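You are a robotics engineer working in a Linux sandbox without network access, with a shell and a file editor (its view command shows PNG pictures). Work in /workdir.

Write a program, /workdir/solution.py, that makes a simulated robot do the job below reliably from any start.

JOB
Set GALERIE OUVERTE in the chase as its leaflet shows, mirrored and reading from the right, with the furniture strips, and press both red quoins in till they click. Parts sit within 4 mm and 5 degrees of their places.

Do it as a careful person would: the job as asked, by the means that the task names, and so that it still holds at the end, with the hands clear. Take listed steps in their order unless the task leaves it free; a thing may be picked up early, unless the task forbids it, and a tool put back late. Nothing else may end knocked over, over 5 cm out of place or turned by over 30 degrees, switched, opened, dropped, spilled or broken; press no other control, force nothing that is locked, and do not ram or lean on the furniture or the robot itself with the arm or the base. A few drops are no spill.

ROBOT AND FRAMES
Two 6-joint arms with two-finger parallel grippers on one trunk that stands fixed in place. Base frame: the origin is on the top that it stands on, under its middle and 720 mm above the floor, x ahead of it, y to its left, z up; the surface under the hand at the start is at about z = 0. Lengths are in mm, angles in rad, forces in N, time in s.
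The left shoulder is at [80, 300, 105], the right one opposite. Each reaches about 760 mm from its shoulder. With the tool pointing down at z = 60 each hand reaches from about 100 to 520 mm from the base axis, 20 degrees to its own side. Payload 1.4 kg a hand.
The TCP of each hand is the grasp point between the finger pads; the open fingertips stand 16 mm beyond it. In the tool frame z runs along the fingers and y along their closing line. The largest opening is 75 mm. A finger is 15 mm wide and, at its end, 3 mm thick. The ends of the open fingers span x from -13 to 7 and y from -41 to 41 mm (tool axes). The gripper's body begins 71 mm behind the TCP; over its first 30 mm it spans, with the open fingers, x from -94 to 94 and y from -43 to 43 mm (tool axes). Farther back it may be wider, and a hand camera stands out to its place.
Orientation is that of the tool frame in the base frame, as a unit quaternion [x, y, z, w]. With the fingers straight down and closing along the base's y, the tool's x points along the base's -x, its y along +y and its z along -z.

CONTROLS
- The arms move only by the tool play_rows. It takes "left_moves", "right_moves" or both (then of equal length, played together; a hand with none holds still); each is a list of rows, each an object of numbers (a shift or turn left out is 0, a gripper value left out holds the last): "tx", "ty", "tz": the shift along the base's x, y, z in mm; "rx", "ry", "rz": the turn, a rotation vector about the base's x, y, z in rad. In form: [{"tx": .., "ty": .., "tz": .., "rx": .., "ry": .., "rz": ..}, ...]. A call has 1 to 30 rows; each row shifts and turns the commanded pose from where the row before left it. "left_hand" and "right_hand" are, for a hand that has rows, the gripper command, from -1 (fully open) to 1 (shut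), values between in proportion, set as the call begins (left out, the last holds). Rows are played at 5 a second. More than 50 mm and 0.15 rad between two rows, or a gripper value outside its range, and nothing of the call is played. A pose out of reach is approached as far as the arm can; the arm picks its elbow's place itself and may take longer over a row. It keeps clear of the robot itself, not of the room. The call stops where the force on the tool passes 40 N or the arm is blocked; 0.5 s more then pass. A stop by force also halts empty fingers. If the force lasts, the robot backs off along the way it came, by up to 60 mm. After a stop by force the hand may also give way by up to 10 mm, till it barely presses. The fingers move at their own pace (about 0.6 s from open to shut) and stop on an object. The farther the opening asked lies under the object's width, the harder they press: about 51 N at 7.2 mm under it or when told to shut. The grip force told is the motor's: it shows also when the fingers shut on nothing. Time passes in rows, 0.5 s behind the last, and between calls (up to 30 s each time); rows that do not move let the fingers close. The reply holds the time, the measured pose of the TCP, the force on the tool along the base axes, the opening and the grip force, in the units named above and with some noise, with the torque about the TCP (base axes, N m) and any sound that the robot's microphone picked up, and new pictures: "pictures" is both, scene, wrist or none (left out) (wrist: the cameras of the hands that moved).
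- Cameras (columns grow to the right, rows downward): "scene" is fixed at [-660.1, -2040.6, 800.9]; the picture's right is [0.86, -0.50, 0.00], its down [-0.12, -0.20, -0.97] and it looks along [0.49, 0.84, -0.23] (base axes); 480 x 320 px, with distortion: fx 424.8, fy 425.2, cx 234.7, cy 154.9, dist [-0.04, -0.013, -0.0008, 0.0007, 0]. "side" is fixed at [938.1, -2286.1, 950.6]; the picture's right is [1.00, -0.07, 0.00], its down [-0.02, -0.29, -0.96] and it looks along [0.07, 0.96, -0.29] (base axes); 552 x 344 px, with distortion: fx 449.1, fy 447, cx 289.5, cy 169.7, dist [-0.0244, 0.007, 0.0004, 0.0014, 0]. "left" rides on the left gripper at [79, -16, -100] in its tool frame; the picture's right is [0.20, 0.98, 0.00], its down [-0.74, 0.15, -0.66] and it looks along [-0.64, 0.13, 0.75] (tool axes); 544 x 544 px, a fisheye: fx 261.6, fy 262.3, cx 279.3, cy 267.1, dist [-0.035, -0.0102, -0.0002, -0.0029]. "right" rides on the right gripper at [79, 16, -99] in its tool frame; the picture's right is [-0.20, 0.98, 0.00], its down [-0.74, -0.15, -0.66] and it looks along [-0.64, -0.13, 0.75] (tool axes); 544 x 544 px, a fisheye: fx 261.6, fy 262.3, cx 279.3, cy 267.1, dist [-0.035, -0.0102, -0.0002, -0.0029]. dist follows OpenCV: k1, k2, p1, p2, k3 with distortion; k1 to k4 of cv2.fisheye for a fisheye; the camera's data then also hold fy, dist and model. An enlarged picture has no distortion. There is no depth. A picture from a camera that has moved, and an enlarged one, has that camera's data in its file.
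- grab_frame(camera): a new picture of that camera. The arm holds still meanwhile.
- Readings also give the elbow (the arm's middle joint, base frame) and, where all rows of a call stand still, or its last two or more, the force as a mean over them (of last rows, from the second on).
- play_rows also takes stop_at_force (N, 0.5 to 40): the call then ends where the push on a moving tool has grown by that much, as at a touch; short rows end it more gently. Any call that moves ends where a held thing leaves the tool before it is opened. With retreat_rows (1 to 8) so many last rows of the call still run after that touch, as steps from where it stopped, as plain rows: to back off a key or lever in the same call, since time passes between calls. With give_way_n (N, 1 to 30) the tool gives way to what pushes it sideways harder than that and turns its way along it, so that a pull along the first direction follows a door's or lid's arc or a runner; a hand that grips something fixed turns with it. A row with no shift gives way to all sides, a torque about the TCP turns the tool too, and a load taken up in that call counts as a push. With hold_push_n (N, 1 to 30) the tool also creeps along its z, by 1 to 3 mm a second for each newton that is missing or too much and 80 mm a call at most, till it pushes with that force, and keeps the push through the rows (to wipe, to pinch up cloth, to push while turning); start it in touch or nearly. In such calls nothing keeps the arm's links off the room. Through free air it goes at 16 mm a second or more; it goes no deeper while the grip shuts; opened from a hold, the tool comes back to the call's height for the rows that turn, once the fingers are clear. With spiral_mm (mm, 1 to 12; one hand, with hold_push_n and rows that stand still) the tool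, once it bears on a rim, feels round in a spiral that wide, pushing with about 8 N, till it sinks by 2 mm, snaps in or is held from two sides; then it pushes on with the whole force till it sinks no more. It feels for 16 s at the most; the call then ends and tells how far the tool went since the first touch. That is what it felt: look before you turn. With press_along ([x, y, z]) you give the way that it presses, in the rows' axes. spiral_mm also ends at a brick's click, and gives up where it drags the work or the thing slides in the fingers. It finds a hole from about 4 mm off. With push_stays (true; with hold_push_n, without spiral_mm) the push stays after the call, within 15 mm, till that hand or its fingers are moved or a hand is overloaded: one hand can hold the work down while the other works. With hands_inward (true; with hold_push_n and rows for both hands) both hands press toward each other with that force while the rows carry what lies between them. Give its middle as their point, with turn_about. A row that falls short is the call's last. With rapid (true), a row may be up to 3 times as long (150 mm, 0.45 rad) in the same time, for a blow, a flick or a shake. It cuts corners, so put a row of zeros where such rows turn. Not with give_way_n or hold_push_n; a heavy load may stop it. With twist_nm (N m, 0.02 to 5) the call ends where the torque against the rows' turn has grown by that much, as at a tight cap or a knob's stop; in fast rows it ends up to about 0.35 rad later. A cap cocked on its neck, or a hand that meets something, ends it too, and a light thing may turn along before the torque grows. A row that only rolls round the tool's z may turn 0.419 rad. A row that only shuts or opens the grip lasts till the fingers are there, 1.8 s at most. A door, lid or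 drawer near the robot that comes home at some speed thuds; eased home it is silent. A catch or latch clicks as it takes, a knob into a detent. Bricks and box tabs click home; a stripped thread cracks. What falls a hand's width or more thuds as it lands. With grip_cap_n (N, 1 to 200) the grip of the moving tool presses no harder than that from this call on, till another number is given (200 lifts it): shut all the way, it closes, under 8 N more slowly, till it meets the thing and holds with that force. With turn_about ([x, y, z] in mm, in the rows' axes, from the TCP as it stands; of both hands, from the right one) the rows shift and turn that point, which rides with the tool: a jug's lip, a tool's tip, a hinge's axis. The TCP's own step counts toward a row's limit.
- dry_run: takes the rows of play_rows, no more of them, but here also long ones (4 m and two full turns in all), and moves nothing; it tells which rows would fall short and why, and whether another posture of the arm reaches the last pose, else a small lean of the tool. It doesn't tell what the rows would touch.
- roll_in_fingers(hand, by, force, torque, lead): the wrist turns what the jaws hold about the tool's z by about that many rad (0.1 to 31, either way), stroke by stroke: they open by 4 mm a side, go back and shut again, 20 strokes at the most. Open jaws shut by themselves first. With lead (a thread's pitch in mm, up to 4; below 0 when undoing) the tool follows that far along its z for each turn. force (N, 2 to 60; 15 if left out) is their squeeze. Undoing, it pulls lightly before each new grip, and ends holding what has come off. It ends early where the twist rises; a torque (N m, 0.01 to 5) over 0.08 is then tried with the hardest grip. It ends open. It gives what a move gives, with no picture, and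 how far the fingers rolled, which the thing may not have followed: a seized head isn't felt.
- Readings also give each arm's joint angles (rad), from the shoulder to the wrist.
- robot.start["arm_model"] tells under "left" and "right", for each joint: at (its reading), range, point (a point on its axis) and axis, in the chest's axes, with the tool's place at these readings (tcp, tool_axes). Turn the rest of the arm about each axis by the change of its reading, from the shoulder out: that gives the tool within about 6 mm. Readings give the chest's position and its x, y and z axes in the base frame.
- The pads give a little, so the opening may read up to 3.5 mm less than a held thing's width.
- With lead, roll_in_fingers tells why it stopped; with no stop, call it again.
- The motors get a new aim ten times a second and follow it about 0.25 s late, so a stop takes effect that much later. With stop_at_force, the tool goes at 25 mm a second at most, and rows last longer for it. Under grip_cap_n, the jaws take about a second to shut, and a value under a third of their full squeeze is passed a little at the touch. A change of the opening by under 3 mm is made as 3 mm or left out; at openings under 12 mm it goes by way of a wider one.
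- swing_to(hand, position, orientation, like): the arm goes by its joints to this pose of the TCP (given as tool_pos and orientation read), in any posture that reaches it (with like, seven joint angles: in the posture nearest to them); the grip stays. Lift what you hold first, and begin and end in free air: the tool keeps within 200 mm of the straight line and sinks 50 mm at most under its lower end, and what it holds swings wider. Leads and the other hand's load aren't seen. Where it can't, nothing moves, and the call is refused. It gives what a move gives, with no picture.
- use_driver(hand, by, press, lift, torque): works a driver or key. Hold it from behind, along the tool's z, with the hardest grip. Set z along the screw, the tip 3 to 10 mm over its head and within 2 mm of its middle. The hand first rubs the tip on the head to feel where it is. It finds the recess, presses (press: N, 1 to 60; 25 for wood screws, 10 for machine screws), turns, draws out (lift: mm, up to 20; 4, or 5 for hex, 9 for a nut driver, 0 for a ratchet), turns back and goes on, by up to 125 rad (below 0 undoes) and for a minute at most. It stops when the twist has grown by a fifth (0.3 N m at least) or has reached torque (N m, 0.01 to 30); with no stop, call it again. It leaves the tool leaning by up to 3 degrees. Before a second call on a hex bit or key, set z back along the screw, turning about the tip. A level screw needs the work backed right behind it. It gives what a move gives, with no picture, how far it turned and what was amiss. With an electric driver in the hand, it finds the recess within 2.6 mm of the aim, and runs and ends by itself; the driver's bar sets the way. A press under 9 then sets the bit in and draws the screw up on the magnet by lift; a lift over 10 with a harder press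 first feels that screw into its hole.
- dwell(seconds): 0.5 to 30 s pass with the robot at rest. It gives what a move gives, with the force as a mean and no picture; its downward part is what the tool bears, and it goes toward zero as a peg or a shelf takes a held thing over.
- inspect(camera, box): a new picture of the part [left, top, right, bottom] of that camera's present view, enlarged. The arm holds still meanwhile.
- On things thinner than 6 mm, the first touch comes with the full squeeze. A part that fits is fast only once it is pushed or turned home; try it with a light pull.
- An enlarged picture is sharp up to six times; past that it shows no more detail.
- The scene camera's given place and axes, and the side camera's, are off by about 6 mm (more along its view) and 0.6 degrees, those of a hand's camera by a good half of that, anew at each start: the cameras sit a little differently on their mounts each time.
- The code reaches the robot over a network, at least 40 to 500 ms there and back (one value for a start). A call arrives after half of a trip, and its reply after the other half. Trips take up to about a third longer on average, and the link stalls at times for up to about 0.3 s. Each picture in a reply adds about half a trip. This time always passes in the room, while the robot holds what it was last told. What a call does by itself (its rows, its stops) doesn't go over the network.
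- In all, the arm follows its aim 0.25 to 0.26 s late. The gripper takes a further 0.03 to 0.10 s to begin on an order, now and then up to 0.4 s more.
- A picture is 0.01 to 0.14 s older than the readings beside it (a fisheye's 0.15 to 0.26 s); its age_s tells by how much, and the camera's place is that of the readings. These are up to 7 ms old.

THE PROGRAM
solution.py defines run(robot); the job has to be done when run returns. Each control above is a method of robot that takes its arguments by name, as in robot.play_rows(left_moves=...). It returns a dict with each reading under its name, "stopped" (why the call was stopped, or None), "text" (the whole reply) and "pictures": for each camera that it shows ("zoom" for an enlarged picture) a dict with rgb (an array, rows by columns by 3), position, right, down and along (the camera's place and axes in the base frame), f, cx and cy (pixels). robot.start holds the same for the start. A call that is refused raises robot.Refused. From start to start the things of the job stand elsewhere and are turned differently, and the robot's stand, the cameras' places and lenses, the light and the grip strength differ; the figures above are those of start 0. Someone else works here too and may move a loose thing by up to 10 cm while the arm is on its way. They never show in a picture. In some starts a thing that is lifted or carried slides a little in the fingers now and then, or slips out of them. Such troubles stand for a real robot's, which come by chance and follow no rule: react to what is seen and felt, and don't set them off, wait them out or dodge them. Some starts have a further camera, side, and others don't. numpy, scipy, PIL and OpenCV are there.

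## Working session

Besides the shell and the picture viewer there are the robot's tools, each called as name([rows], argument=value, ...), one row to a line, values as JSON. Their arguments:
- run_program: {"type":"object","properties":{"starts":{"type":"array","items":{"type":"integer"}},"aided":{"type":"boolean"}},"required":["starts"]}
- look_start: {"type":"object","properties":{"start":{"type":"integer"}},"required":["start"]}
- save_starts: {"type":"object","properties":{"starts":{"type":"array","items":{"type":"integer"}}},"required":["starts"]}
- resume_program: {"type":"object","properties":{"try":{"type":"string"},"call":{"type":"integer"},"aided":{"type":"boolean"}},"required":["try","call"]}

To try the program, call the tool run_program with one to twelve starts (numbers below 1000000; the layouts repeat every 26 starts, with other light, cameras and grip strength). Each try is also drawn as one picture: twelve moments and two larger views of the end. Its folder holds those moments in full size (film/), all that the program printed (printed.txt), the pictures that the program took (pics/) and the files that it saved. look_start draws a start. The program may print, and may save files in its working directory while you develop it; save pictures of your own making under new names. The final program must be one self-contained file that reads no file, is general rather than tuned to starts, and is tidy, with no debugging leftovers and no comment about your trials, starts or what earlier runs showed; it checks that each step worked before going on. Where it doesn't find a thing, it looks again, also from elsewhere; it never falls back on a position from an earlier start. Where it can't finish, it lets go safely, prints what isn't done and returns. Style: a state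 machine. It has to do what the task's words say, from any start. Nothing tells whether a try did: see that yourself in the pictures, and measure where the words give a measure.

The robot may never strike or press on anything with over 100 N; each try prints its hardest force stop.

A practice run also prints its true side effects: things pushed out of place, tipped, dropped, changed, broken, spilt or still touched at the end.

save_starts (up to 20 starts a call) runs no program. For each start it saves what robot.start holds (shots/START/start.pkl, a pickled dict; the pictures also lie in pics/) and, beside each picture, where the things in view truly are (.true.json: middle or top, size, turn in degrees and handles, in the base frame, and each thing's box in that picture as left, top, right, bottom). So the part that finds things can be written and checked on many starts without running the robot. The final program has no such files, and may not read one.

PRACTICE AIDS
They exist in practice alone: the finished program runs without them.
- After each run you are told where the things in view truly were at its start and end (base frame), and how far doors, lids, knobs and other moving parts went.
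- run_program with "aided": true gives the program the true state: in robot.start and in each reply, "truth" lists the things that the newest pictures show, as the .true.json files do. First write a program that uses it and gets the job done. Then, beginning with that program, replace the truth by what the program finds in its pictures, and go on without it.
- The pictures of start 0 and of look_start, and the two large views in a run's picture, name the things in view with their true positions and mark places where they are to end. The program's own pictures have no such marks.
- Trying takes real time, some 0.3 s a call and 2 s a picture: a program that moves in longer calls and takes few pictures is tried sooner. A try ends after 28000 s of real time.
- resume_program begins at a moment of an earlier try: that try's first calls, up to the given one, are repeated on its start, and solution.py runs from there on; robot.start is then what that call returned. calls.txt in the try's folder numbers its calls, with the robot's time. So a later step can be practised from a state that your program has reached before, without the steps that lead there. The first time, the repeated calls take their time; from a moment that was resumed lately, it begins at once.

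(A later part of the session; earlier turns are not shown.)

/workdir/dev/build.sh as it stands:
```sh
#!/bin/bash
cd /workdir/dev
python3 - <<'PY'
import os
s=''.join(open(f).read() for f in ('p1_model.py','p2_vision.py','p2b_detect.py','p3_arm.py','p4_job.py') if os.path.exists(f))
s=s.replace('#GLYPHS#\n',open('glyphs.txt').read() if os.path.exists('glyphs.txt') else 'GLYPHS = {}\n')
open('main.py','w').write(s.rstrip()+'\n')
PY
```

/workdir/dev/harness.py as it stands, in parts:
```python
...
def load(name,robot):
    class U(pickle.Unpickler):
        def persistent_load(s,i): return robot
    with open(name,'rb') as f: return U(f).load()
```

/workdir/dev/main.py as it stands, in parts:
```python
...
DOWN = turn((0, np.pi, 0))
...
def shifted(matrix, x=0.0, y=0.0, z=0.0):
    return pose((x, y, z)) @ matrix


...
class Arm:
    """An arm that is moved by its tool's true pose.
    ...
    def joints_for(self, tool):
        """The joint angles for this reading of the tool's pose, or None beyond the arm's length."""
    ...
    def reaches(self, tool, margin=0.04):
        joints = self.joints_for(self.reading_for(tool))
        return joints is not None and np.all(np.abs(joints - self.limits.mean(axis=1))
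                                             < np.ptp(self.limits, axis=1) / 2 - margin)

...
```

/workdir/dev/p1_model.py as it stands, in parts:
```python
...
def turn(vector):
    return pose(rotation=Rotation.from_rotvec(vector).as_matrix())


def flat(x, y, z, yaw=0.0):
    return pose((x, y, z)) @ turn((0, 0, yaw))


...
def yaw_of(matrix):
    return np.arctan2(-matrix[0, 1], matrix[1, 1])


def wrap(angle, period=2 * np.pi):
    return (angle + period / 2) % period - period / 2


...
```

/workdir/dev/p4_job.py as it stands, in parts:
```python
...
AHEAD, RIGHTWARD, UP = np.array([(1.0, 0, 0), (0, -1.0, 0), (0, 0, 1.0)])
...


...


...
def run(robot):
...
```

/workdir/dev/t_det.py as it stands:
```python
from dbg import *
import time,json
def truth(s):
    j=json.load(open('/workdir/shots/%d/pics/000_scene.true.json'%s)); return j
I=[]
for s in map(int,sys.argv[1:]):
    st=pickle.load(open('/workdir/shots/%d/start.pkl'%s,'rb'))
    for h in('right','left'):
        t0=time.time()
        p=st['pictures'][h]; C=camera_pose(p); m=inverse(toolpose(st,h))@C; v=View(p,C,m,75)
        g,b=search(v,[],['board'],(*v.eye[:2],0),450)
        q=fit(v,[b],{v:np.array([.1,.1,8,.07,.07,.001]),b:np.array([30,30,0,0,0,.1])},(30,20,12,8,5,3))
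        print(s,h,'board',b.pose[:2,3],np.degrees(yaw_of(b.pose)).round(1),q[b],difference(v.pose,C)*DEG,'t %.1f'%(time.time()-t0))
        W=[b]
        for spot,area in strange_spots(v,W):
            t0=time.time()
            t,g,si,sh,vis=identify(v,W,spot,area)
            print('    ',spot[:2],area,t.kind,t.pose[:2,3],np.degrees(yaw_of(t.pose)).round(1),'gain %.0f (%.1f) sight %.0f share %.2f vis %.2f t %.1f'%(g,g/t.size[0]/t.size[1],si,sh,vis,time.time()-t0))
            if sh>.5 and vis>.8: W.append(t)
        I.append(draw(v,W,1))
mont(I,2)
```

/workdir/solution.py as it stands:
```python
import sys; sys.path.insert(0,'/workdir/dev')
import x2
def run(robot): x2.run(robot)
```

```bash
    return slots + [Slot("quoin", flat(far - BAR_SIZE["quoin"][0] / 2, seat, FLOOR), AHEAD, np.zeros(3),
                         entry=13.5, tilt=0.08) for seat in SEATS]


# ---------------------------------------------------------------------------- routes

TRAVEL_HEIGHT = 72.0    # of the empty tool
CARRY_HEIGHT = 48.0     # of a carried part's underside


@dataclass
class Route:
    """A way to move a part: hold is the tool's pose in the part's frame.  The goal lies in the
    chase's frame if the route ends in the part's slot, and else in the board's."""
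    arm: Arm
    part: Thing
    hold: np.ndarray
    opening: float
    goal: np.ndarray
    into_chase: bool


def at_height(matrix, height):
    return shifted(matrix, z=height - matrix[2, 3])


def upright(part):
    return flat(*(part.centre - UP * part.size[2] / 2), yaw_of(part.pose))


def width_held(part, hold):
    return np.abs(hold[:3, 1]) @ part.size


def holds_for(part, setting):
    """The ways to hold a part.  In the chase there is room for the fingers on two sides only."""
    across, along = [np.pi / 2, -np.pi / 2], [0.0, np.pi]
    yaws, other_yaws = (along, across) if part.kind == "quoin" else (across, along)
    tips = 7.0 if "strip" in part.kind else 10.0 if part.is_letter else 11.0
    if setting:
        clear_of_neighbour = max(0.0, 10.5 - part.size[1] / 2)
        return [flat(0, clear_of_neighbour, tips + TIP, yaw) @ DOWN for yaw in yaws]
    offsets = (0, 35, -35) if "strip" in part.kind else (0,)
    return [flat(0, offset, tips, yaw) @ turn((0, lean, 0)) @ pose(TIP * UP) @ DOWN
            for lean in (0, 0.35, -0.35) for offset in offsets
            for yaw in (yaws if "strip" in part.kind else yaws + other_yaws)]


def opening_for(scene, part, place, hold):
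    """An opening with which the fingers get down beside a part at a place, or None."""
    tool = place @ hold
    for room in (22, 14, 8):
        opening = min(width_held(part, hold) + room, FULL_OPENING)
        outlines = [apply(tool, [(x, side * (opening / 2 + y), TIP) for x in (-16, 8) for y in (0, 5)])
                    for side in (-1, 1)]
        if all(scene.is_free(outline, outline[:, 2].min() - 1, part) for outline in outlines):
            return opening
    return None


def works_at(arm, tool):
    return arm.reaches(tool) and arm.reaches(at_height(tool, TRAVEL_HEIGHT + 5))


def setting_route(scene, arm, part, place, slot):
    """The route that takes a part from a place straight to its slot, or None."""
    half_turns = (0, 1) if "strip" in part.kind else (0,)
    for hold, half_turn in itertools.product(holds_for(part, True), half_turns):
        goal = slot.place @ turn(half_turn * np.pi * UP)
        tool = scene.chase.pose @ goal @ hold
        if wrap(yaw_of(tool) - yaw_of(scene.chase.pose)) > -0.1 and works_at(arm, place @ hold) and works_at(arm, tool):
            opening = opening_for(scene, part, place, hold)
            if opening:
                return Route(arm, part, hold, opening, goal, True)
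    return None


def free_places(scene, part, toward):
    """Places on the board with room around a part, those on its way to a pose first."""
    spots = apply(scene.board.pose, square_grid(BOARD_TOP * UP, 15, 25.0).reshape(-1, 3))
    yaws = np.arange(-4, 4) * np.pi / 4

    def detour(option):
        spot, yaw = option
        turning = abs(wrap(yaw - yaw_of(toward))) + 0.5 * abs(wrap(yaw - yaw_of(part.pose)))
        return length(spot - part.centre) + 1.3 * length(spot - toward[:3, 3]) + 60 * turning
    for spot, yaw in sorted(itertools.product(spots, yaws), key=detour):
        stand_in = part.at(flat(*spot, yaw))
        on_board = apply(inverse(scene.board.pose), np.c_[stand_in.footprint(12), np.zeros(4)])
        if (np.all(np.abs(on_board) < scene.board.size / 2)
                and scene.is_free(stand_in.footprint(25), BOARD_TOP + 1, part)):
            yield stand_in.pose


def passing_route(scene, arms, part, slot):
    """A route to a free place from which the right hand can set the part, or None."""
    takers = [(arm, hold, opening_for(scene, part, upright(part), hold))
              for hold in holds_for(part, False) for arm in arms.values() if works_at(arm, upright(part) @ hold)]
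    takers = [taker for taker in takers if taker[2]][:6]
    for place in free_places(scene, part, scene.chase.pose @ slot.place) if takers else []:
        if setting_route(scene, arms["right"], part, place, slot):
            for arm, hold, opening in takers:
                if works_at(arm, place @ hold):
                    return Route(arm, part, hold, opening, place, False)
    return None


# ---------------------------------------------------------------------------- the job

PARKED = {"left": flat(300, 310, 90, -0.8) @ DOWN, "right": flat(290, -270, 90, 1.0) @ DOWN}
BACK_OFF, GAP, BEYOND = 4.0, 8.5, 3.5
MOST_TRIES = 14


class Trouble(Exception):
    """A step has not gone as it should, and the job has to recover."""


class State(enum.Enum):
    FIND_BOARD = enum.auto()
    SURVEY = enum.auto()
    CHOOSE = enum.auto()
    PICK = enum.auto()
    PUT_ASIDE = enum.auto()
    SET = enum.auto()
    CHECK = enum.auto()
    PUSH = enum.auto()
    PRESS = enum.auto()
    RECOVER = enum.auto()
    FINISH = enum.auto()
    DONE = enum.auto()


class Job:
    """The state machine: each state is the method of its name, and returns the next state."""

    def __init__(self, robot):
        self.robot = robot
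        self.arms = {side: Arm(robot, side) for side in ("right", "left")}
        self.arm = self.arms["right"]
        self.scene = None
        self.slots = forme()
        self.slot = self.route = self.way = None
        self.tries = self.surveys = 0

    def step(self, state):
        try:
            return getattr(self, state.name.lower())()
        except (Trouble, self.robot.Refused) as trouble:
            print(f"{state.name}: {trouble}")
            self.tries += 1
            if state is State.FINISH:
                return State.DONE
            return State.RECOVER if self.scene and self.tries < MOST_TRIES else State.FINISH

    # ---- moving and looking

    def use(self, arm):
        """Makes an arm the working one, with the other out of its way."""
        for other in self.arms.values():
            if other is not arm and length(difference(other.tool, PARKED[other.side])[:3]) > 30:
                self.arm = other
                self.travel(PARKED[other.side])
        self.arm = arm

    def expect(self, ran):
        if self.arm.has_lost_hold():
            raise Trouble(f"the {self.arm.held.kind} has slipped out of the fingers")
        if not ran:
            raise Trouble(self.arm.reply["stopped"] or "a pose was out of reach")

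    def rise(self, height):
        if self.arm.tool[2, 3] < height - 6:
            self.expect(self.arm.fly(at_height(self.arm.tool, height), 15))

    def travel(self, tool, opening=None):
        self.rise(min(tool[2, 3], TRAVEL_HEIGHT))
        self.expect(self.arm.fly(tool, 30 if self.arm.held else 40, opening))

    def creep(self, tool, pace, tolerance=None):
        """Moves slowly to a pose among the things; gives how far the tool ends from it."""
        self.expect(self.arm.move(tool, pace))
        if tolerance:
            self.expect(self.arm.settle(tool, tolerance))
        return difference(self.arm.tool, tool)[:3]

    def view(self):
        reply = self.robot.grab_frame(camera=self.arm.side)
        return self.arm.view_in(reply["pictures"][self.arm.side])

    def look(self, unsure=None):
        """Takes a picture, and brings the scene, the tool's pose and the grip up to date."""
        arm, scene, view = self.arm, self.scene, self.view()
        held = [arm.held] if arm.held else []
        found = scene.locate(view, held, unsure or {})
        if found is None:
            raise Trouble("the picture doesn't show the things that it should")
        arm.learn(view.pose @ inverse(arm.mount))
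        if arm.held:
            axes = np.abs(arm.tool[:3, :3])
            arm.held.pose = arm.tool @ arm.grip
            spreads = {view: KNOWN, arm.held: np.r_[axes @ (4, 0.6, 4), axes @ (0.012, 0.1, 0.012)]}
            found.update(fit(view, scene.things + held, spreads, (10, 6, 3, 2)))
            if found[arm.held][1] > 0.5:
                arm.grip = inverse(arm.tool) @ arm.held.pose
        scene.forget_missing(view, found)
        scene.discover(view, held)
        return view, found

    def release(self):
        arm, part = self.arm, self.arm.held
        arm.held = None
        self.expect(arm.set_fingers(arm.width + 4))
        self.rise(TRAVEL_HEIGHT - 6)
        return part

    def missing(self):
        """The kinds of thing that are still needed and whose whereabouts are not known."""
        needed = Counter(slot.kind for slot in self.slots if not slot.part)
        return list(needed - Counter(part.kind for part in self.scene.loose)) + ["chase"] * (not self.scene.chase)

    def misplacement(self, slot):
        """How far a part is off its slot, as a shift and a turn in the chase's frame."""
        error = difference(inverse(self.scene.chase.pose) @ upright(slot.part), slot.place)
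        error[5] = wrap(error[5], np.pi if "strip" in slot.kind else 2 * np.pi)
        return error

    # ---- states

    def find_board(self):
        """Finds the board with both cameras, and ties both arms to its frame."""
        read, seen = [], []
        for arm, side in zip(self.arms.values(), (-1, 1)):
            self.arm, camera = arm, None
            for x, y in ((320, 310), (320, 400), (390, 300), (300, 220)):
                self.travel(flat(x, side * y, 130) @ DOWN, FULL_OPENING)
                view = self.view()
                eye, camera = view.eye[:2], camera_over_board(view)
                if camera is not None:
                    break
            else:
                raise Trouble("the board is not to be seen")
            read.append(complex(*eye))
            seen.append(camera)
        on_board = [complex(*camera[:2, 3]) for camera in seen]
        yaw = np.angle((read[1] - read[0]) / (on_board[1] - on_board[0]))
        middle = np.mean(read) - np.exp(1j * yaw) * np.mean(on_board)
        self.scene = Scene(MODELS["board"].at(flat(middle.real, middle.imag, 0, yaw)))
        for arm, camera in zip(self.arms.values(), seen):
            arm.learn(self.scene.board.pose @ camera @ inverse(arm.mount))
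        return State.SURVEY

    def survey(self):
        """Looks over the board until all that is needed is found, from other places each time."""
        if self.surveys > 3:
            return State.FINISH
        shift, yaw = ((0, 0), (40, 0.7), (-40, -0.7), (0, 1.3))[self.surveys]
        self.surveys += 1
        spots = ((-30, 280), (65, 280), (65, 90), (-30, 70))
        for side, (x, y) in itertools.product((-1, 1), spots):
            arm = self.arms["right" if side < 0 else "left"]
            tool = self.scene.board.pose @ flat(x, side * (y + shift), 125, -side * yaw) @ DOWN
            if self.missing() and arm.reaches(tool):
                self.use(arm)
                self.travel(tool, FULL_OPENING)
                self.look()
        return State.CHOOSE

    def choose(self):
        """Picks the next slot, a part for it and the way to bring it there."""
        scene = self.scene
        self.slot = next((slot for slot in self.slots if not slot.part), None)
        if self.slot is None:
            return State.PRESS
        if not scene.chase:
            return State.SURVEY
        parts = sorted((part for part in scene.loose if part.kind == self.slot.kind),
                       key=lambda part: length(part.centre - scene.chase.centre))
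        routes = itertools.chain(
            (setting_route(scene, self.arms["right"], part, upright(part), self.slot) for part in parts),
            (passing_route(scene, self.arms, part, self.slot) for part in parts))
        self.route = next(filter(None, routes), None)
        if self.route:
            self.surveys = min(self.surveys, 0)
            return State.PICK
        return State.SURVEY if self.missing() else State.FINISH

    def pick(self):
        route, scene, part = self.route, self.scene, self.route.part
        self.use(route.arm)
        arm, planned = self.arm, upright(part)
        self.travel(shifted(planned @ route.hold, z=TRAVEL_HEIGHT - BOARD_TOP - 26), route.opening)
        view, found = self.look({part: SLID})
        if part not in scene.loose or length(difference(upright(part), planned) * (1, 1, 1, 0, 0, 60)) > 8:
            raise Trouble(f"the {part.kind} is not where it was")
        if part.is_letter:
            others = [thing for thing in scene.things if thing is not part]
            _, read = search(view, others, list(LETTER_WIDTH), part.pose[:3, 3], 8)
            flipped = abs(wrap(yaw_of(read.pose) - yaw_of(part.pose))) > 1 and part.kind not in TWO_WAYS_ALIKE
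            if read.kind != part.kind or flipped:
                scene.add(read)
                raise Trouble(f"what was taken for an upright {part.kind} reads otherwise")
        if not opening_for(scene, part, upright(part), route.hold):
            raise Trouble(f"there is no room for the fingers at the {part.kind}")
        miss = self.creep(upright(part) @ route.hold, 12, (1.5, 1.5, 1.5))
        if length(miss) > 5:
            raise Trouble(f"the fingers don't get down beside the {part.kind}")
        arm.width = width_held(part, route.hold)
        self.expect(arm.set_fingers(0))
        if abs(arm.opening + 0.7 - arm.width) > 2.5:
            self.expect(arm.set_fingers(route.opening))
            raise Trouble(f"the fingers have not shut on the {part.kind}")
        squared = difference(inverse(arm.tool) @ part.pose, inverse(route.hold)) * (1, 0, 1, 0, 1, 0)
        arm.held, arm.grip = part, nudged(inverse(route.hold), squared)
        scene.loose.remove(part)
        return State.SET if route.into_chase else State.PUT_ASIDE

    def put_aside(self):
        arm, goal = self.arm, self.route.goal
        self.travel(at_height(goal, CARRY_HEIGHT) @ inverse(arm.grip))
        self.look()
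        if not self.scene.is_free(arm.held.at(goal).footprint(15), BOARD_TOP + 1, None):
            self.route.goal = self.place_nearby()
            raise Trouble("the place on the board is taken")
        if self.creep(goal @ inverse(arm.grip), 12, (3, 3, 1.5))[2] > 5:
            raise Trouble(f"the {arm.held.kind} doesn't get down to the board")
        part = self.release()
        part.pose = flat(*part.pose[:2, 3], BOARD_TOP, yaw_of(part.pose))
        self.scene.add(part)
        return State.CHOOSE

    def place_nearby(self):
        arm = self.arm
        for place in free_places(self.scene, arm.held, arm.held.pose):
            if works_at(arm, place @ inverse(arm.grip)):
                return place
        raise Trouble("there is no free place on the board")

    def set(self):
        """Lowers the held part beside its slot, shoves it against its neighbour and lets go."""
        arm, scene, slot = self.arm, self.scene, self.slot

        def tool(shove, height, tilt=0.0):
            step = np.r_[shove * slot.shove - GAP * slot.push + height * UP, tilt * np.cross(UP, slot.shove)]
            return scene.chase.pose @ nudged(self.route.goal, step) @ inverse(arm.grip)
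        if scene.chase:
            planned = tool(-BACK_OFF, CARRY_HEIGHT - BOARD_TOP - FLOOR)
            self.travel(planned)
            self.look()
        if not scene.chase:
            self.route.goal, self.route.into_chase = self.place_nearby(), False
            return State.PUT_ASIDE
        before = self.slots[self.slots.index(slot) - 1]
        in_line = arm.held.is_letter and before.kind in LETTER_WIDTH
        back = BACK_OFF + (max(0.0, -self.misplacement(before)[:3] @ slot.shove) if in_line else 0.0)
        self.creep(tool(-back, LETTER_HEIGHT + 3, slot.tilt), 12, (1.2, 1.2, 3))
        if self.creep(tool(-back, slot.entry + 0.5, slot.tilt), 9, (1.5, 1.5, 1.5 if slot.entry else 3))[2] > 5:
            raise Trouble(f"the {slot.kind} meets something on its way down")
        self.creep(tool(BEYOND, slot.entry + 0.5, slot.tilt), 4)
        if slot.entry and self.creep(tool(BEYOND - 1, -1.5), 5, (9, 9, 5))[2] > 7.5:
            raise Trouble(f"the {slot.kind} doesn't go in")
        slot.part = self.release()
        slot.part.pose = at_height(upright(slot.part), BOARD_TOP + FLOOR)
        scene.set.append(slot.part)
        return State.CHECK

    def check(self):
        """Looks how the part lies: it is at home, or wants a push, or has to be taken up again."""
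        slot, scene, part = self.slot, self.scene, self.slot.part
        view, found = self.look({part: ASKEW})
        if not scene.chase:
            raise Trouble("the chase is not where it was")
        corners = apply(part.pose, part.at(np.eye(4)).footprint() @ np.eye(2, 3))
        is_down = found[part][1] > 0.5 and corners[:, 2].max() < BOARD_TOP + FLOOR + 8
        if is_down:
            part.pose = at_height(upright(part), BOARD_TOP + FLOOR + (QUOIN_PROUD if part.kind == "quoin" else 0))
            fit(view, scene.things, {view: KNOWN, part: SLID}, (4, 3, 2))
        error = self.misplacement(slot)
        lags = [-error[:3] @ way for way in (slot.shove, slot.push)]
        if part.kind == "quoin":
            is_home = is_down and abs(error[0]) < 2.8 and abs(error[1]) < 1.6 and abs(error[5]) < 0.06
        else:
            is_home = is_down and lags[0] < 2.8 and lags[1] < 1.6 and length(error[:2]) < 3.2 and abs(error[5]) < 0.045
        if is_home:
            self.tries = 0
            return State.CHOOSE
        self.tries += 1
        if self.tries >= MOST_TRIES:
            return State.FINISH
        if is_down and part.kind != "quoin" and length(error[:2]) < 18 and abs(error[5]) < 0.25:
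            self.way = slot.shove if lags[0] > 2.8 and not slot.entry else slot.push
            return State.PUSH
        self.reopen(slot, found[part][1] > 0.5)
        return State.CHOOSE

    def reopen(self, slot, is_seen):
        self.scene.set.remove(slot.part)
        if is_seen:
            self.scene.add(slot.part)
        slot.part = None

    def push(self):
        """Pushes the part along a way to its stop, with the flat of the shut fingertips."""
        slot, part, way = self.slot, self.slot.part, self.way
        error = self.misplacement(slot)[:3] * (1, 1, 0)
        lag = -error @ way
        face = slot.place[:3, 3] + error - way * (np.abs(way @ slot.place[:3, :3]) @ part.size / 2)
        room = np.abs(way[:2]) @ HOLLOW / 2 + face @ way

        def tool(advance, height):
            yaw = np.arctan2(way[1], way[0]) + np.pi / 2
            return self.scene.chase.pose @ flat(*(face + advance * way + (height + TIP) * UP), yaw) @ DOWN
        start = -min(11.0, room / 2)
        self.travel(tool(start, LETTER_HEIGHT + 8), 0)
        self.creep(tool(start, LETTER_HEIGHT + 8), 9, (1.5, 1.5, 4)) if room < 20 else None
        if self.creep(tool(start, 7), 9, (2.5, 2.5, 2))[2] > 8:
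            raise Trouble(f"the fingertips don't get down beside the {part.kind}")
        self.creep(tool(lag - 5 + BEYOND, 7), 5)
        part.pose = shifted(part.pose, *(lag * self.scene.chase.pose[:3, :3] @ way))
        self.creep(tool(lag - 5 - BACK_OFF, 8), 10)
        self.rise(TRAVEL_HEIGHT)
        return State.CHECK

    def press(self):
        """Presses a quoin down, harder step by step, until it clicks."""
        self.slot = slot = next((slot for slot in self.slots if slot.kind == "quoin" and not slot.clicked), None)
        if slot is None:
            return State.FINISH
        self.use(self.arms["right"])
        arm, quoin = self.arm, slot.part

        def tool(height):
            return upright(quoin) @ flat(0, 0, quoin.size[2] + TIP + height, np.pi / 2) @ DOWN
        self.travel(tool(22), 0)
        self.look()
        self.creep(tool(5), 8, (1.5, 1.5, 3))
        arm.heard = ""
        for depth in range(10, 60, 4):
            ran = arm.move(tool(-depth), 4)
            if arm.heard or not ran or arm.force[2] > 37:
                break
        if not ran:
            arm.aim = shifted(arm.aim, z=-5)
        self.expect(arm.move(tool(0), 12))
        self.travel(tool(35))
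        slot.clicked = any(sound in arm.heard for sound in ("snap", "click"))
        if slot.clicked:
            self.tries = 0
            return State.PRESS
        self.reopen(slot, True)
        raise Trouble("the quoin has not clicked")

    def recover(self):
        """Gets the hand out from among the things, looks, and takes the job up again."""
        arm = self.arm
        if arm.has_lost_hold():
            arm.held = None
        if arm.held:
            self.rise(arm.tool[2, 3] + CARRY_HEIGHT - arm.held.pose[2, 3])
            return State.SET if self.route.into_chase else State.PUT_ASIDE
        self.rise(TRAVEL_HEIGHT)
        self.travel(at_height(flat(*arm.tool[:3, 3], yaw_of(arm.tool)) @ DOWN, 110), FULL_OPENING)
        self.look()
        return State.CHECK if self.slot and self.slot.part and self.scene.chase else State.CHOOSE

    def finish(self):
        """Puts down what is held, takes a last look, draws both hands back and tells what is undone."""
        if self.arm.held and not self.arm.has_lost_hold():
            self.route.goal = self.place_nearby()
            self.put_aside()
        self.arm.held = None
        for arm in self.arms.values():
            self.arm = arm
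            self.travel(shifted(PARKED[arm.side], z=30), FULL_OPENING)
        return State.DONE

    def undone(self):
        faults = [f"the {slot.kind} (part {number}) is not set" for number, slot in enumerate(self.slots, 1)
                  if not slot.part]
        return faults + ["a quoin has not clicked" for slot in self.slots if slot.kind == "quoin" and not slot.clicked]


def run(robot):
    job, state = Job(robot), State.FIND_BOARD
    while state is not State.DONE:
        state = job.step(state)
    print("Not done: " + "; ".join(job.undone()) if job.undone() else "The forme is set and locked.")
EOF
python3 - <<'PY'
s=open('p1_model.py').read()
s=s.replace("import copy\n","import copy\nimport enum\nimport itertools\nfrom collections import Counter\nfrom dataclasses import dataclass\n",1)
s=s.replace("SEATS = (-55.0, 55.0)\n","SEATS = (-55.0, 55.0)\nQUOIN_PROUD = 2.2\n")
open('p1_model.py','w').write(s)
s=open('p3_arm.py').read()
s=s.replace('''        self.take(robot.start)
''','''        self.heard = ""
        self.take(robot.start)
''')
s=s.replace('''        self.mount = inverse(self.read) @ camera_pose(robot.start["pictures"][side])
        self.held, self.grip = None, None
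''','''        self.held, self.grip, self.width = None, None, 0.0
        self.given_mount = inverse(self.read) @ camera_pose(robot.start["pictures"][side])
        self.mount, self.mounts = self.given_mount, []
        self.view_in(robot.start["pictures"][side])
''')
s=s.replace('''        self.reply = reply

''','''        self.force = np.array(reply[self.side + "_contact_force"])
        self.heard += str(reply.get("heard") or "")
        self.reply = reply

    def has_lost_hold(self):
        return self.held is not None and self.opening < self.width - 5

    def view_in(self, picture):
        """The view in a new picture.  The first few with open fingers also tell where the camera sits."""
        self.read = camera_pose(picture) @ inverse(self.given_mount)
        if self.opening > FULL_OPENING - 1 and len(self.mounts) < 5:
            view = View(picture, self.tool @ self.mount, self.mount, self.opening)
            self.mounts.append(mount_by_fingers(view, self.given_mount, self.opening)[:3, 3])
            self.mount = pose(np.median(self.mounts, axis=0), self.given_mount[:3, :3])
        return View(picture, self.tool @ self.mount, self.mount, self.opening)

''')
s=s.replace('''            if not self.play([nudged(goal, beyond)] * 2):
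                break
        return difference(self.tool, tool)[:3]
''','''            if not self.play([nudged(goal, beyond)] * 2):
                return False
        return True
''')
s=s.replace("(1.0, 0.7, 0.7, 0.7)[:tries]","(1.0, 0.7, 0.7)").replace("tolerance=(1.0, 1.0, 1.0), tries=3","tolerance")
open('p3_arm.py','w').write(s)
PY
./build.sh; python3 -c "import main"
cat > wrap.py <<'EOF'
"""dev wrapper: logging, look dumps, checkpoints"""
from harness import *
from dbg import *
import time,traceback
N={'look':0}
def install(robot):
    Job=M.Job
    for name in('creep','travel','rise'):
        def mk(name,f):
            def g(s,target,*a,**k):
                n=robot.n
                try: return f(s,target,*a,**k)
                finally:
                    A=s.arm
                    if robot.n>n and name!='rise': print('    %-6s c%d(%d) %s err'%(name,robot.n,robot.n-n,A.side[0]),(difference(A.tool,target)*DEG).round(1),'aim-rd',difference(A.aim,A.read)[:3].round(1),'F',A.force,'w',A.opening)
            return g
        setattr(Job,name,mk(name,getattr(Job,name)))
    look0=Job.look; view0=Job.view
    def view(s):
        v=view0(s); s._v=v; N['look']+=1; A=s.arm
        sc=s.scene
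        d=dict(pic=v.picture,pose=v.pose,mount=A.mount,opening=A.opening,side=A.side,read=A.read,joints=A.joints,call=robot.n,
               things=[(t.kind,t.pose,RESTING if t is not sc.board else KNOWN) for t in sc.things] if sc else [],held=(A.held.kind,A.tool@A.grip) if A.held else None,nset=len(sc.set) if sc else 0)
        pickle.dump(d,open('l%03d.pkl'%robot.n,'wb')); return v
    def look(s,unsure=None):
        A=s.arm; before=A.tool; old={t:t.pose for t in s.scene.things}; g0=A.grip; t0=time.process_time()
        v,q=look0(s,unsure); n=sum(a for a,b in q.values())
        print('  look c%d n %d %.2f innov'%(robot.n,n,sum(a*b for a,b in q.values())/n),(difference(A.tool,before)*DEG).round(1),'%.1fs'%(time.process_time()-t0),
              'low:',['%s %d %.2f'%(t.kind,a,b) for t,(a,b) in q.items() if a>30 and b<.6])
        if A.held: print('     held',A.held.kind,np.array(q[A.held]),(difference(A.grip,g0)*DEG).round(1))
        for t in unsure or{}: print('     unsure',t.kind,np.array(q[t]),(difference(t.pose,old[t])*DEG).round(1))
        for t in s.scene.things:
            if t not in old: print('     NEW',t.kind,t.pose[:3,3].round(0),'%.0f'%np.degrees(yaw_of(t.pose)))
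        for t in old:
            if t not in s.scene.things: print('     GONE',t.kind,t.pose[:3,3].round(0),np.array(q[t]))
        cv2.imwrite('v%03d.jpg'%robot.n,draw(v,s.scene.things+([A.held] if A.held else []))[...,::-1])
        return v,q
    Job.view=view; Job.look=look
def run(robot,ck=None,upto=None):
    robot=Proxy(robot,0); install(robot)
    if ck:
        job,state,robot.n=load(ck,robot)
        for a in job.arms.values(): a.take(robot.start)
    else: job,state=M.Job(robot),State.FIND_BOARD
    while state is not State.DONE:
        job._v=None
        for a in job.arms.values(): a.reply={k:v for k,v in a.reply.items() if k!='pictures'}
        if state in(State.CHOOSE,State.SET,State.RECOVER,State.PRESS,State.CHECK): dump((job,state,robot.n),'ck%03d_%s.pkl'%(robot.n,state.name),robot)
        t0=time.process_time(); old=state
        print('== %s c%d t%.0f'%(state.name,robot.n,robot.t),(job.slot.kind,job.slots.index(job.slot)) if job.slot and state is not State.CHOOSE else '')
        state=job.step(state)
        if old is State.CHOOSE and state is State.PICK:
            r=job.route; print('   route',r.arm.side,r.part.kind,r.part.pose[:2,3].round(),'toolyaw %.0f'%np.degrees(yaw_of(r.part.pose@r.hold)),'open',r.opening,'chase' if r.into_chase else ('aside',r.goal[:2,3].round(),round(np.degrees(yaw_of(r.goal)))),'%.1fs'%(time.process_time()-t0))
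        if old is State.CHECK and job.slot.part and job.scene.chase: print('   off slot',(job.misplacement(job.slot)*DEG).round(1))
        if upto and state is State.CHOOSE and sum(s.part is not None for s in job.slots)>=upto: break
    print('RESULT',job.undone() or 'all done','t %.0f'%robot.t)
EOF
cat > t_plan.py <<'EOF'
from dbg import *
import time,json
class Rb: pass
rng=np.random.default_rng(0)
for s in map(int,sys.argv[1:]):
    r=Rb(); r.start=pickle.load(open('/workdir/shots/%d/start.pkl'%s,'rb')); job=Job(r)
    import glob
    tr={}
    for f in glob.glob('/workdir/shots/%d/pics/*.true.json'%s):
        j=json.load(open(f))
        for t in (j if isinstance(j,list) else j['things']):
            if 'chase' in t['name']: tr=t
    c=tr['middle']; F=flat(c[0],c[1],0,D(tr[[k for k in tr if 'turn' in k][0]]+90))@inverse(flat(288,-114,0))
    W=world0()
    for t in W: t.pose=F@t.pose
    sc=job.scene=Scene(W[-1]); sc.chase=[t for t in W if t.kind=='chase'][0]; sc.loose=[t for t in W[:-1] if t is not sc.chase]
    out=[]; t0=time.time()
    while True:
        st=job.choose()
        if st is not State.PICK: break
        R=job.route
        if R.into_chase: R.part.pose=sc.chase.pose@R.goal; sc.loose.remove(R.part); sc.set.append(R.part); job.slot.part=R.part; out.append(R.part.kind[:5])
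        else:
            lean=np.degrees(np.arccos(-R.hold[2,2])); out.append('[%s%s%s %d,%d,%d]'%(R.arm.side[0],' lean' if lean>5 else '',' off' if abs(R.hold[1,3])>20 else '',*R.goal[:2,3],np.degrees(yaw_of(R.goal)))); R.part.pose=R.goal
    print(s,c,st.name,'%.1fs'%(time.time()-t0),' '.join(out))
EOF
python3 t_plan.py 0 1 2 3 21
```

```text
Traceback (most recent call last):
  File "/workdir/dev/t_plan.py", line 13, in <module>
    c=tr['middle']; F=flat(c[0],c[1],0,D(tr[[k for k in tr if 'turn' in k][0]]+90))@inverse(flat(288,-114,0))
      ~~^^^^^^^^^^
KeyError: 'middle'
```

```bash
cd /workdir/dev; head -c 700 ../shots/1/pics/000_scene.true.json
```

```text
{"time_s": 0.0, "things": [{"name": "iron chase", "centre": [296.0, -156.0, 20.0], "size": [234.0, 168.0, 16.0], "yaw": -89.0, "tilt": 0, "foot_top_z": [12.0, 28.0], "box": [209, 228, 254, 260]}, {"name": "letter g block", "centre": [242.0, -387.0, 24.0], "size": [31.0, 42.0, 23.0], "yaw": -92.0, "tilt": 0, "foot_top_z": [12.0, 35.0], "box": [241, 266, 250, 275]}, {"name": "letter a block", "centre": [307.0, 209.0, 24.0], "size": [33.0, 42.0, 23.0], "yaw": -89.0, "tilt": 0, "foot_top_z": [12.0, 35.0], "box": [199, 203, 207, 210]}, {"name": "letter l block", "centre": [322.0, -385.0, 24.0], "size": [26.0, 42.0, 23.0], "yaw": -86.0, "tilt": 0, "foot_top_z": [12.0, 35.0], "box": [253, 260, 262,
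```

```bash
cd /workdir/dev; sed -i "s/c=tr\['middle'\]; F=flat(c\[0\],c\[1\],0,D(tr\[\[k for k in tr if 'turn' in k\]\[0\]\]+90))/c=tr['centre']; F=flat(c[0],c[1],0,D(tr['yaw']+90))/" t_plan.py; timeout 550 python3 t_plan.py $(seq 0 25)
```

```text
0 [288.0, -114.0, 20.0] PRESS 2.6s [l lean off 297,56,89] short G [l 297,56,0] A L E R I E long  O [l 297,56,0] U [l 247,56,0] V [l 297,56,0] E [l 272,56,0] R T [l 297,56,0] E [r lean off 422,-68,0] long  quoin quoin
1 [296.0, -156.0, 20.0] PRESS 2.6s [l 327,15,89] short G [l 327,15,0] A L E R [r 259,-385,0] I E long  O [l 327,15,0] U [l 252,13,0] V [l 302,14,0] E [l 277,14,0] R T [l 302,14,0] E [r lean 428,-57,0] long  quoin quoin
2 [291.0, -131.0, 20.0] PRESS 2.5s [l 316,41,89] short G [l 316,41,0] A L E R I E long  O [l 316,41,0] U [l 241,37,0] V [l 291,39,0] E [l 266,38,0] R T [l 291,39,0] E [r lean off 421,-53,0] long  quoin quoin
3 [278.0, -143.0, 20.0] PRESS 2.7s [l 312,27,89] short G [l 312,27,0] A L E R [r 237,-372,0] I E long  O [l 312,27,0] U [l 237,27,0] V [l 287,27,0] E [l 262,27,0] R T [l 287,27,0] E [r lean 412,-47,0] long  quoin quoin
4 [281.0, -136.0, 20.0] PRESS 2.5s [l lean off 315,34,89] short G [l 315,34,0] A L E R I E long  O [l 315,34,0] U [l 240,34,0] V [l 290,34,0] E [l 265,34,0] R T [l 290,34,0] E [r lean 415,-40,0] long  quoin quoin
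5 [292.0, -121.0, 20.0] PRESS 2.6s [l 320,50,89] short G [l 295,49,0] A L E R I E long  O [l 295,49,0] U [l 245,48,0] V [l 295,49,0] E [l 270,49,0] R T [l 295,49,0] E [l 370,52,45] long  quoin quoin
6 [292.0, -149.0, 20.0] PRESS 2.6s [l 323,22,89] short G [l 323,22,0] A L E R [r 255,-378,0] I E long  O [l 323,22,0] U [l 248,20,0] V [l 298,21,0] E [l 273,21,0] R T [l 298,21,0] E [r lean 424,-50,0] long  quoin quoin
7 [273.0, -148.0, 20.0] PRESS 2.7s [l lean off 313,21,89] short G [l 313,21,0] A L E R [r 224,-375,0] I E long  O [l 313,21,0] U [l 238,24,0] V [l 288,22,0] E [l 263,23,0] R T [l 288,22,0] E [r lean 411,-32,0] long  quoin quoin
8 [297.0, -139.0, 20.0] PRESS 2.5s [l 325,32,89] short G [l 325,32,0] A L E R I E long  O [l 325,32,0] U [l 250,30,0] V [l 300,31,0] E [l 275,31,0] R T [l 300,31,0] E [r lean off 428,-63,0] long  quoin quoin
9 [302.0, -130.0, 20.0] PRESS 4.4s [l 336,40,-89] short G [l 311,40,0] A L E R I E long  O [l 311,40,0] U [l 261,40,0] V [l 311,40,0] E [l 286,40,0] R T [l 311,40,0] E [r lean off 436,-84,0] long  quoin quoin
10 [302.0, -146.0, 20.0] PRESS 2.5s [l 336,24,89] short G [l 336,24,0] A L E R I E long  O [l 336,24,0] U [l 261,24,0] V [l 311,24,0] E [l 286,24,0] R T [l 311,24,0] E [r lean off 436,-75,0] long  quoin quoin
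11 [292.0, -124.0, 20.0] PRESS 2.6s [l 320,47,89] short G [l 295,46,0] A L E R I E long  O [l 295,46,0] U [l 245,45,0] V [l 295,46,0] E [l 270,46,0] R T [l 295,46,0] E [r lean off 423,-48,0] long  quoin quoin
12 [276.0, -151.0, 20.0] PRESS 2.9s [l lean off 316,18,89] short G [l 316,18,0] A L E R [r 227,-378,0] I E long  O [l 316,18,0] U [l 241,21,0] V [l 291,19,0] E [l 266,20,0] R T [l 291,19,0] E [r lean 413,-60,0] long  quoin quoin
13 [297.0, -119.0, 20.0] PRESS 2.7s [l 325,52,89] short G [l 300,51,0] A L E R I E long  O [l 300,51,0] U [l 250,50,0] V [l 300,51,0] E [l 275,51,0] R T [l 300,51,0] E [r lean off 429,-68,0] long  quoin quoin
14 [291.0, -143.0, 20.0] PRESS 2.8s [l lean 275,27,89] short G [l 325,27,0] A L E R I E long  O [l 325,27,0] U [l 250,27,0] V [l 300,27,0] E [l 275,27,0] R T [l 300,27,0] E [r lean 425,-72,0] long  quoin quoin
15 [293.0, -127.0, 20.0] PRESS 4.4s [l 330,43,-89] short G [l 305,43,0] A L E R I E long  O [l 305,43,0] U [l 255,44,0] V [l 305,43,0] E [l 280,43,0] R T [l 305,43,0] E [r lean off 428,-58,0] long  quoin quoin
16 [288.0, -153.0, 20.0] PRESS 2.8s [l 319,18,89] short G [l 319,18,0] A L E R [r 251,-382,0] I E long  O [l 319,18,0] U [l 244,16,0] V [l 294,17,0] E [l 269,17,0] R T [l 294,17,0] E [r lean 420,-54,0] long  quoin quoin
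17 [294.0, -155.0, 20.0] PRESS 3.1s [l lean 281,15,89] short G [l 331,15,0] A L E R [r 249,-383,0] I E long  O [l 331,15,0] U [l 256,16,0] V [l 306,15,0] E [l 281,15,0] R T [l 306,15,0] E [r lean 429,-61,0] long  quoin quoin
18 [286.0, -113.0, 20.0] PRESS 2.5s [l 314,58,89] short G [l 289,57,0] A L E R I E long  O [l 289,57,0] U [l 239,56,0] V [l 289,57,0] E [l 264,57,0] R T [l 289,57,0] E [l 364,60,45] long  quoin quoin
19 [282.0, -143.0, 20.0] PRESS 2.5s [l lean off 319,27,89] short G [l 319,27,0] A L E R I E long  O [l 319,27,0] U [l 244,28,0] V [l 294,27,0] E [l 269,27,0] R T [l 294,27,0] E [r lean 417,-49,0] long  quoin quoin
20 [287.0, -115.0, 20.0] PRESS 2.7s [l lean 274,55,89] short G [l 299,55,0] A L E R I E long  O [l 299,55,0] U [l 249,56,0] V [l 299,55,0] E [l 274,55,0] R T [l 299,55,0] E [r lean off 422,-46,0] long  quoin quoin
21 [282.0, -156.0, 20.0] PRESS 2.7s [l lean off 316,14,89] short G [l 316,14,0] A L E R [r 241,-385,0] I E long  O [l 316,14,0] U [l 241,14,0] V [l 291,14,0] E [l 266,14,0] R T [l 291,14,0] E [r lean 416,-60,0] long  quoin quoin
22 [273.0, -146.0, 20.0] PRESS 2.7s [l lean off 310,24,89] short G [l 310,24,0] A L E R [r 228,-374,0] I E long  O [l 310,24,0] U [l 235,25,0] V [l 285,24,0] E [l 260,24,0] R T [l 285,24,0] E [r lean 408,-52,0] long  quoin quoin
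23 [278.0, -140.0, 20.0] PRESS 2.5s [l lean off 312,30,89] short G [l 312,30,0] A L E R I E long  O [l 312,30,0] U [l 237,30,0] V [l 287,30,0] E [l 262,30,0] R T [l 287,30,0] E [r lean 412,-44,0] long  quoin quoin
24 [274.0, -115.0, 20.0] PRESS 2.7s [l lean off 286,55,89] short G [l 286,55,0] A L E R I E long  O [l 286,55,0] U [l 236,56,0] V [l 286,55,0] E [l 261,55,0] R T [l 286,55,0] E [r lean off 409,-46,0] long  quoin quoin
25 [282.0, -117.0, 20.0] PRESS 2.7s [l lean 272,54,89] short G [l 297,53,0] A L E R I E long  O [l 297,53,0] U [l 247,55,0] V [l 297,53,0] E [l 272,54,0] R T [l 297,53,0] E [r lean off 418,-51,0] long  quoin quoin
```

```bash
cd /workdir/dev; python3 - <<'PY'
s=open('p4_job.py').read()
i=s.index("def works_at"); j=s.index("def free_places")
s=s[:i]+'''def works_at(arm, tool, margin=0.04):
    """Tells whether an arm reaches a pose and the air above it, this far from its joints' limits."""
    return arm.reaches(tool, margin) and arm.reaches(shifted(tool, z=TRAVEL_HEIGHT - 36), margin)


def setting_route(scene, arm, part, place, slot, margin=0.04):
    """The route that takes a part from a place straight to its slot, or None."""
    half_turns = (0, 1) if "strip" in part.kind else (0,)
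    for hold, half_turn in itertools.product(holds_for(part, True), half_turns):
        goal = slot.place @ turn(half_turn * np.pi * UP)
        faces_well = abs(yaw_of(goal @ hold) - np.pi / 4) < 1
        if faces_well and works_at(arm, place @ hold, margin) and works_at(arm, scene.chase.pose @ goal @ hold):
            opening = opening_for(scene, part, place, hold)
            if opening:
                return Route(arm, part, hold, opening, goal, True)
    return None


'''+s[j:]
i=s.index("def passing_route"); j=s.index("# ---------------------------------------------------------------------------- the job")
s=s[:i]+'''def passing_route(scene, arms, part, slot):
    """A route to a free place from which the right hand can set the part with ease, or None."""
    for hold, arm in itertools.product(holds_for(part, False), arms.values()):
        opening = works_at(arm, upright(part) @ hold) and opening_for(scene, part, upright(part), hold)
        for place in free_places(scene, part, scene.chase.pose @ slot.place) if opening else []:
            if works_at(arm, place @ hold, 0.15) and setting_route(scene, arms["right"], part, place, slot, 0.15):
                return Route(arm, part, hold, opening, place, False)
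    return None


'''+s[j:]
open('p4_job.py','w').write(s)
PY
./build.sh; timeout 550 python3 t_plan.py 0 1 3 5 7 9 14 15 17 18 21 24
```

```text
0 [288.0, -114.0, 20.0] PRESS 33.1s [l 272,56,-89] short G [l 272,56,-89] A L E R I E long  O [l 247,81,45] U [l 247,56,-89] V [l 272,56,-89] E [l 247,81,45] R T [l 247,81,45] E [r lean off 422,-93,0] long  quoin quoin
1 [296.0, -156.0, 20.0] PRESS 3.5s [l 327,15,89] short G [l 326,40,45] A L E R [r 259,-385,0] I E long  O [l 326,40,45] U [l 251,38,-45] V [l 301,39,45] E [l 251,38,45] R T [l 301,39,45] E [l 351,40,45] long  quoin quoin
3 [278.0, -143.0, 20.0] PRESS 1.8s [l 312,27,89] short G [l 312,27,0] A L E R [r 237,-372,0] I E long  O [l 312,27,0] U [l 237,52,-45] V [l 287,27,0] E [l 262,27,0] R T [l 287,27,0] E [l 362,27,45] long  quoin quoin
5 [292.0, -121.0, 20.0] PRESS 5.0s [l 295,49,89] short G [l 269,74,45] A L E R I E long  O [l 269,74,45] U [l 245,48,-89] V [l 269,74,45] E [l 244,73,45] R T [l 269,74,45] E [l 295,49,89] long  quoin quoin
7 [273.0, -148.0, 20.0] PRESS 5.5s [l 313,21,-89] short G [l 264,48,-45] A L E R [r 224,-375,0] I E long  O [l 264,48,-45] U [l 239,49,-45] V [l 264,48,-45] E [l 239,49,-45] R T [l 264,48,-45] E [l off 313,21,-89] long  quoin quoin
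9 [302.0, -130.0, 20.0] PRESS 7.6s [l 311,40,-89] short G [l 286,40,-89] A L E R I E long  O [l 286,65,45] U [l 261,40,-89] V [l 286,40,-89] E [l 261,65,45] R T [l 286,65,45] E [l 311,40,-89] long  quoin quoin
14 [291.0, -143.0, 20.0] PRESS 5.2s [l 325,27,-89] short G [l 250,52,-45] A L E R I E long  O [l 300,52,45] U [l 250,52,-45] V [l 250,52,-45] E [l 250,52,45] R T [l 300,52,45] E [l off 325,27,-89] long  quoin quoin
15 [293.0, -127.0, 20.0] PRESS 9.1s [l 305,43,-89] short G [l 305,43,-89] A L E R I E long  O [l 305,43,-89] U [l 255,44,-89] V [l 305,43,-89] E [l 255,69,45] R T [l 305,43,-89] E [l 305,43,-89] long  quoin quoin
17 [294.0, -155.0, 20.0] PRESS 6.2s [l 331,15,-89] short G [l 256,41,-45] A L E R [r 249,-383,0] I E long  O [l 256,41,-45] U [l 256,41,-45] V [l 256,41,-45] E [l 256,41,45] R T [l 256,41,-45] E [l off 331,15,-89] long  quoin quoin
18 [286.0, -113.0, 20.0] PRESS 3.5s [l 289,57,89] short G [l 239,56,0] A L E R I E long  O [l 239,56,0] U [l 239,56,-89] V [l 239,56,0] E [l 239,56,0] R T [l 239,56,0] E [l 289,57,89] long  quoin quoin
21 [282.0, -156.0, 20.0] PRESS 4.7s [l 316,14,-89] short G [l 266,39,-45] A L E R [r 241,-385,0] I E long  O [l 316,39,45] U [l 241,39,-45] V [l 266,39,-45] E [l 241,39,45] R T [l 291,39,45] E [l off 316,14,-89] long  quoin quoin
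24 [274.0, -115.0, 20.0] PRESS 8.9s [l 286,55,-89] short G [l 286,55,-89] A L E R I E long  O [l 286,55,-89] U [l 236,56,-89] V [l 286,55,-89] E [l 236,81,45] R T [l 286,55,-89] E [l 286,55,-89] long  quoin quoin
```

```bash
cd /workdir/dev; python3 - <<'EOF'
from dbg import *
class Rb: pass
r=Rb(); r.start=pickle.load(open('/workdir/shots/0/start.pkl','rb')); A=Arm(r,'right'); print(A.limits.T,A.pivots[0])
for z in (35,72,125):
    for R in (100,150,200,300,380,400,420,440,460,480):
        j=A.joints_for(flat(60+R,-300,z)@DOWN)
        print(z,R,None if j is None else (j.round(2),(np.ptp(A.limits,axis=1)/2-np.abs(j-A.limits.mean(1))).round(2)))
EOF
```

```text
[[-2.58 -1.54  0.03 -1.54  0.03 -2.06]
 [ 3.02  2.06  3.05  1.54  3.11  2.06]] [  60.1 -300.1   64. ]
35 100 (array([ 0.  , -0.47,  2.54,  1.07,  1.57,  0.  ]), array([2.58, 1.07, 0.51, 0.47, 1.54, 2.06]))
35 150 (array([ 0.  , -0.24,  2.4 ,  0.98,  1.57,  0.  ]), array([2.58, 1.29, 0.65, 0.55, 1.54, 2.06]))
35 200 (array([ 0.  , -0.04,  2.23,  0.95,  1.57,  0.  ]), array([2.58, 1.5 , 0.82, 0.58, 1.54, 2.06]))
35 300 (array([0.  , 0.33, 1.81, 1.01, 1.57, 0.  ]), array([2.58, 1.73, 1.25, 0.53, 1.54, 2.06]))
35 380 (array([0.  , 0.63, 1.35, 1.16, 1.57, 0.  ]), array([2.58, 1.43, 1.32, 0.38, 1.54, 2.06]))
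35 400 (array([0.  , 0.72, 1.21, 1.22, 1.57, 0.  ]), array([2.58, 1.34, 1.17, 0.32, 1.54, 2.06]))
35 420 (array([0.  , 0.81, 1.04, 1.29, 1.57, 0.  ]), array([2.58, 1.25, 1.01, 0.25, 1.54, 2.06]))
35 440 (array([0.  , 0.93, 0.83, 1.38, 1.57, 0.  ]), array([2.58, 1.13, 0.79, 0.15, 1.54, 2.06]))
35 460 (array([0.  , 1.12, 0.46, 1.56, 1.57, 0.  ]), array([ 2.58,  0.94,  0.43, -0.02,  1.54,  2.06]))
35 480 None
72 100 (array([ 0.  , -0.5 ,  2.41,  1.24,  1.57,  0.  ]), array([2.58, 1.03, 0.65, 0.3 , 1.54, 2.06]))
72 150 (array([ 0.  , -0.28,  2.28,  1.15,  1.57,  0.  ]), array([2.58, 1.25, 0.78, 0.39, 1.54, 2.06]))
72 200 (array([ 0.  , -0.08,  2.12,  1.11,  1.57,  0.  ]), array([2.58, 1.45, 0.94, 0.43, 1.54, 2.06]))
72 300 (array([0.  , 0.29, 1.7 , 1.15, 1.57, 0.  ]), array([2.58, 1.77, 1.35, 0.39, 1.54, 2.06]))
72 380 (array([0.  , 0.61, 1.23, 1.3 , 1.57, 0.  ]), array([2.58, 1.45, 1.2 , 0.24, 1.54, 2.06]))
72 400 (array([0.  , 0.71, 1.08, 1.36, 1.57, 0.  ]), array([2.58, 1.35, 1.04, 0.18, 1.54, 2.06]))
72 420 (array([0.  , 0.82, 0.88, 1.44, 1.57, 0.  ]), array([2.58, 1.24, 0.85, 0.1 , 1.54, 2.06]))
72 440 (array([0.  , 0.98, 0.59, 1.57, 1.57, 0.  ]), array([ 2.58,  1.08,  0.56, -0.03,  1.54,  2.06]))
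72 460 None
72 480 None
125 100 (array([ 0.  , -0.5 ,  2.2 ,  1.44,  1.57,  0.  ]), array([2.58, 1.04, 0.86, 0.09, 1.54, 2.06]))
125 150 (array([ 0.  , -0.3 ,  2.08,  1.36,  1.57,  0.  ]), array([2.58, 1.24, 0.98, 0.17, 1.54, 2.06]))
125 200 (array([ 0.  , -0.11,  1.93,  1.32,  1.57,  0.  ]), array([2.58, 1.43, 1.13, 0.21, 1.54, 2.06]))
125 300 (array([0.  , 0.28, 1.51, 1.36, 1.57, 0.  ]), array([2.58, 1.78, 1.48, 0.18, 1.54, 2.06]))
125 380 (array([0.  , 0.63, 0.99, 1.52, 1.57, 0.  ]), array([2.58, 1.43, 0.95, 0.02, 1.54, 2.06]))
125 400 (array([0.  , 0.76, 0.78, 1.6 , 1.57, 0.  ]), array([ 2.58,  1.3 ,  0.75, -0.07,  1.54,  2.06]))
125 420 (array([0.  , 0.96, 0.4 , 1.78, 1.57, 0.  ]), array([ 2.58,  1.1 ,  0.36, -0.25,  1.54,  2.06]))
125 440 None
125 460 None
125 480 None
```

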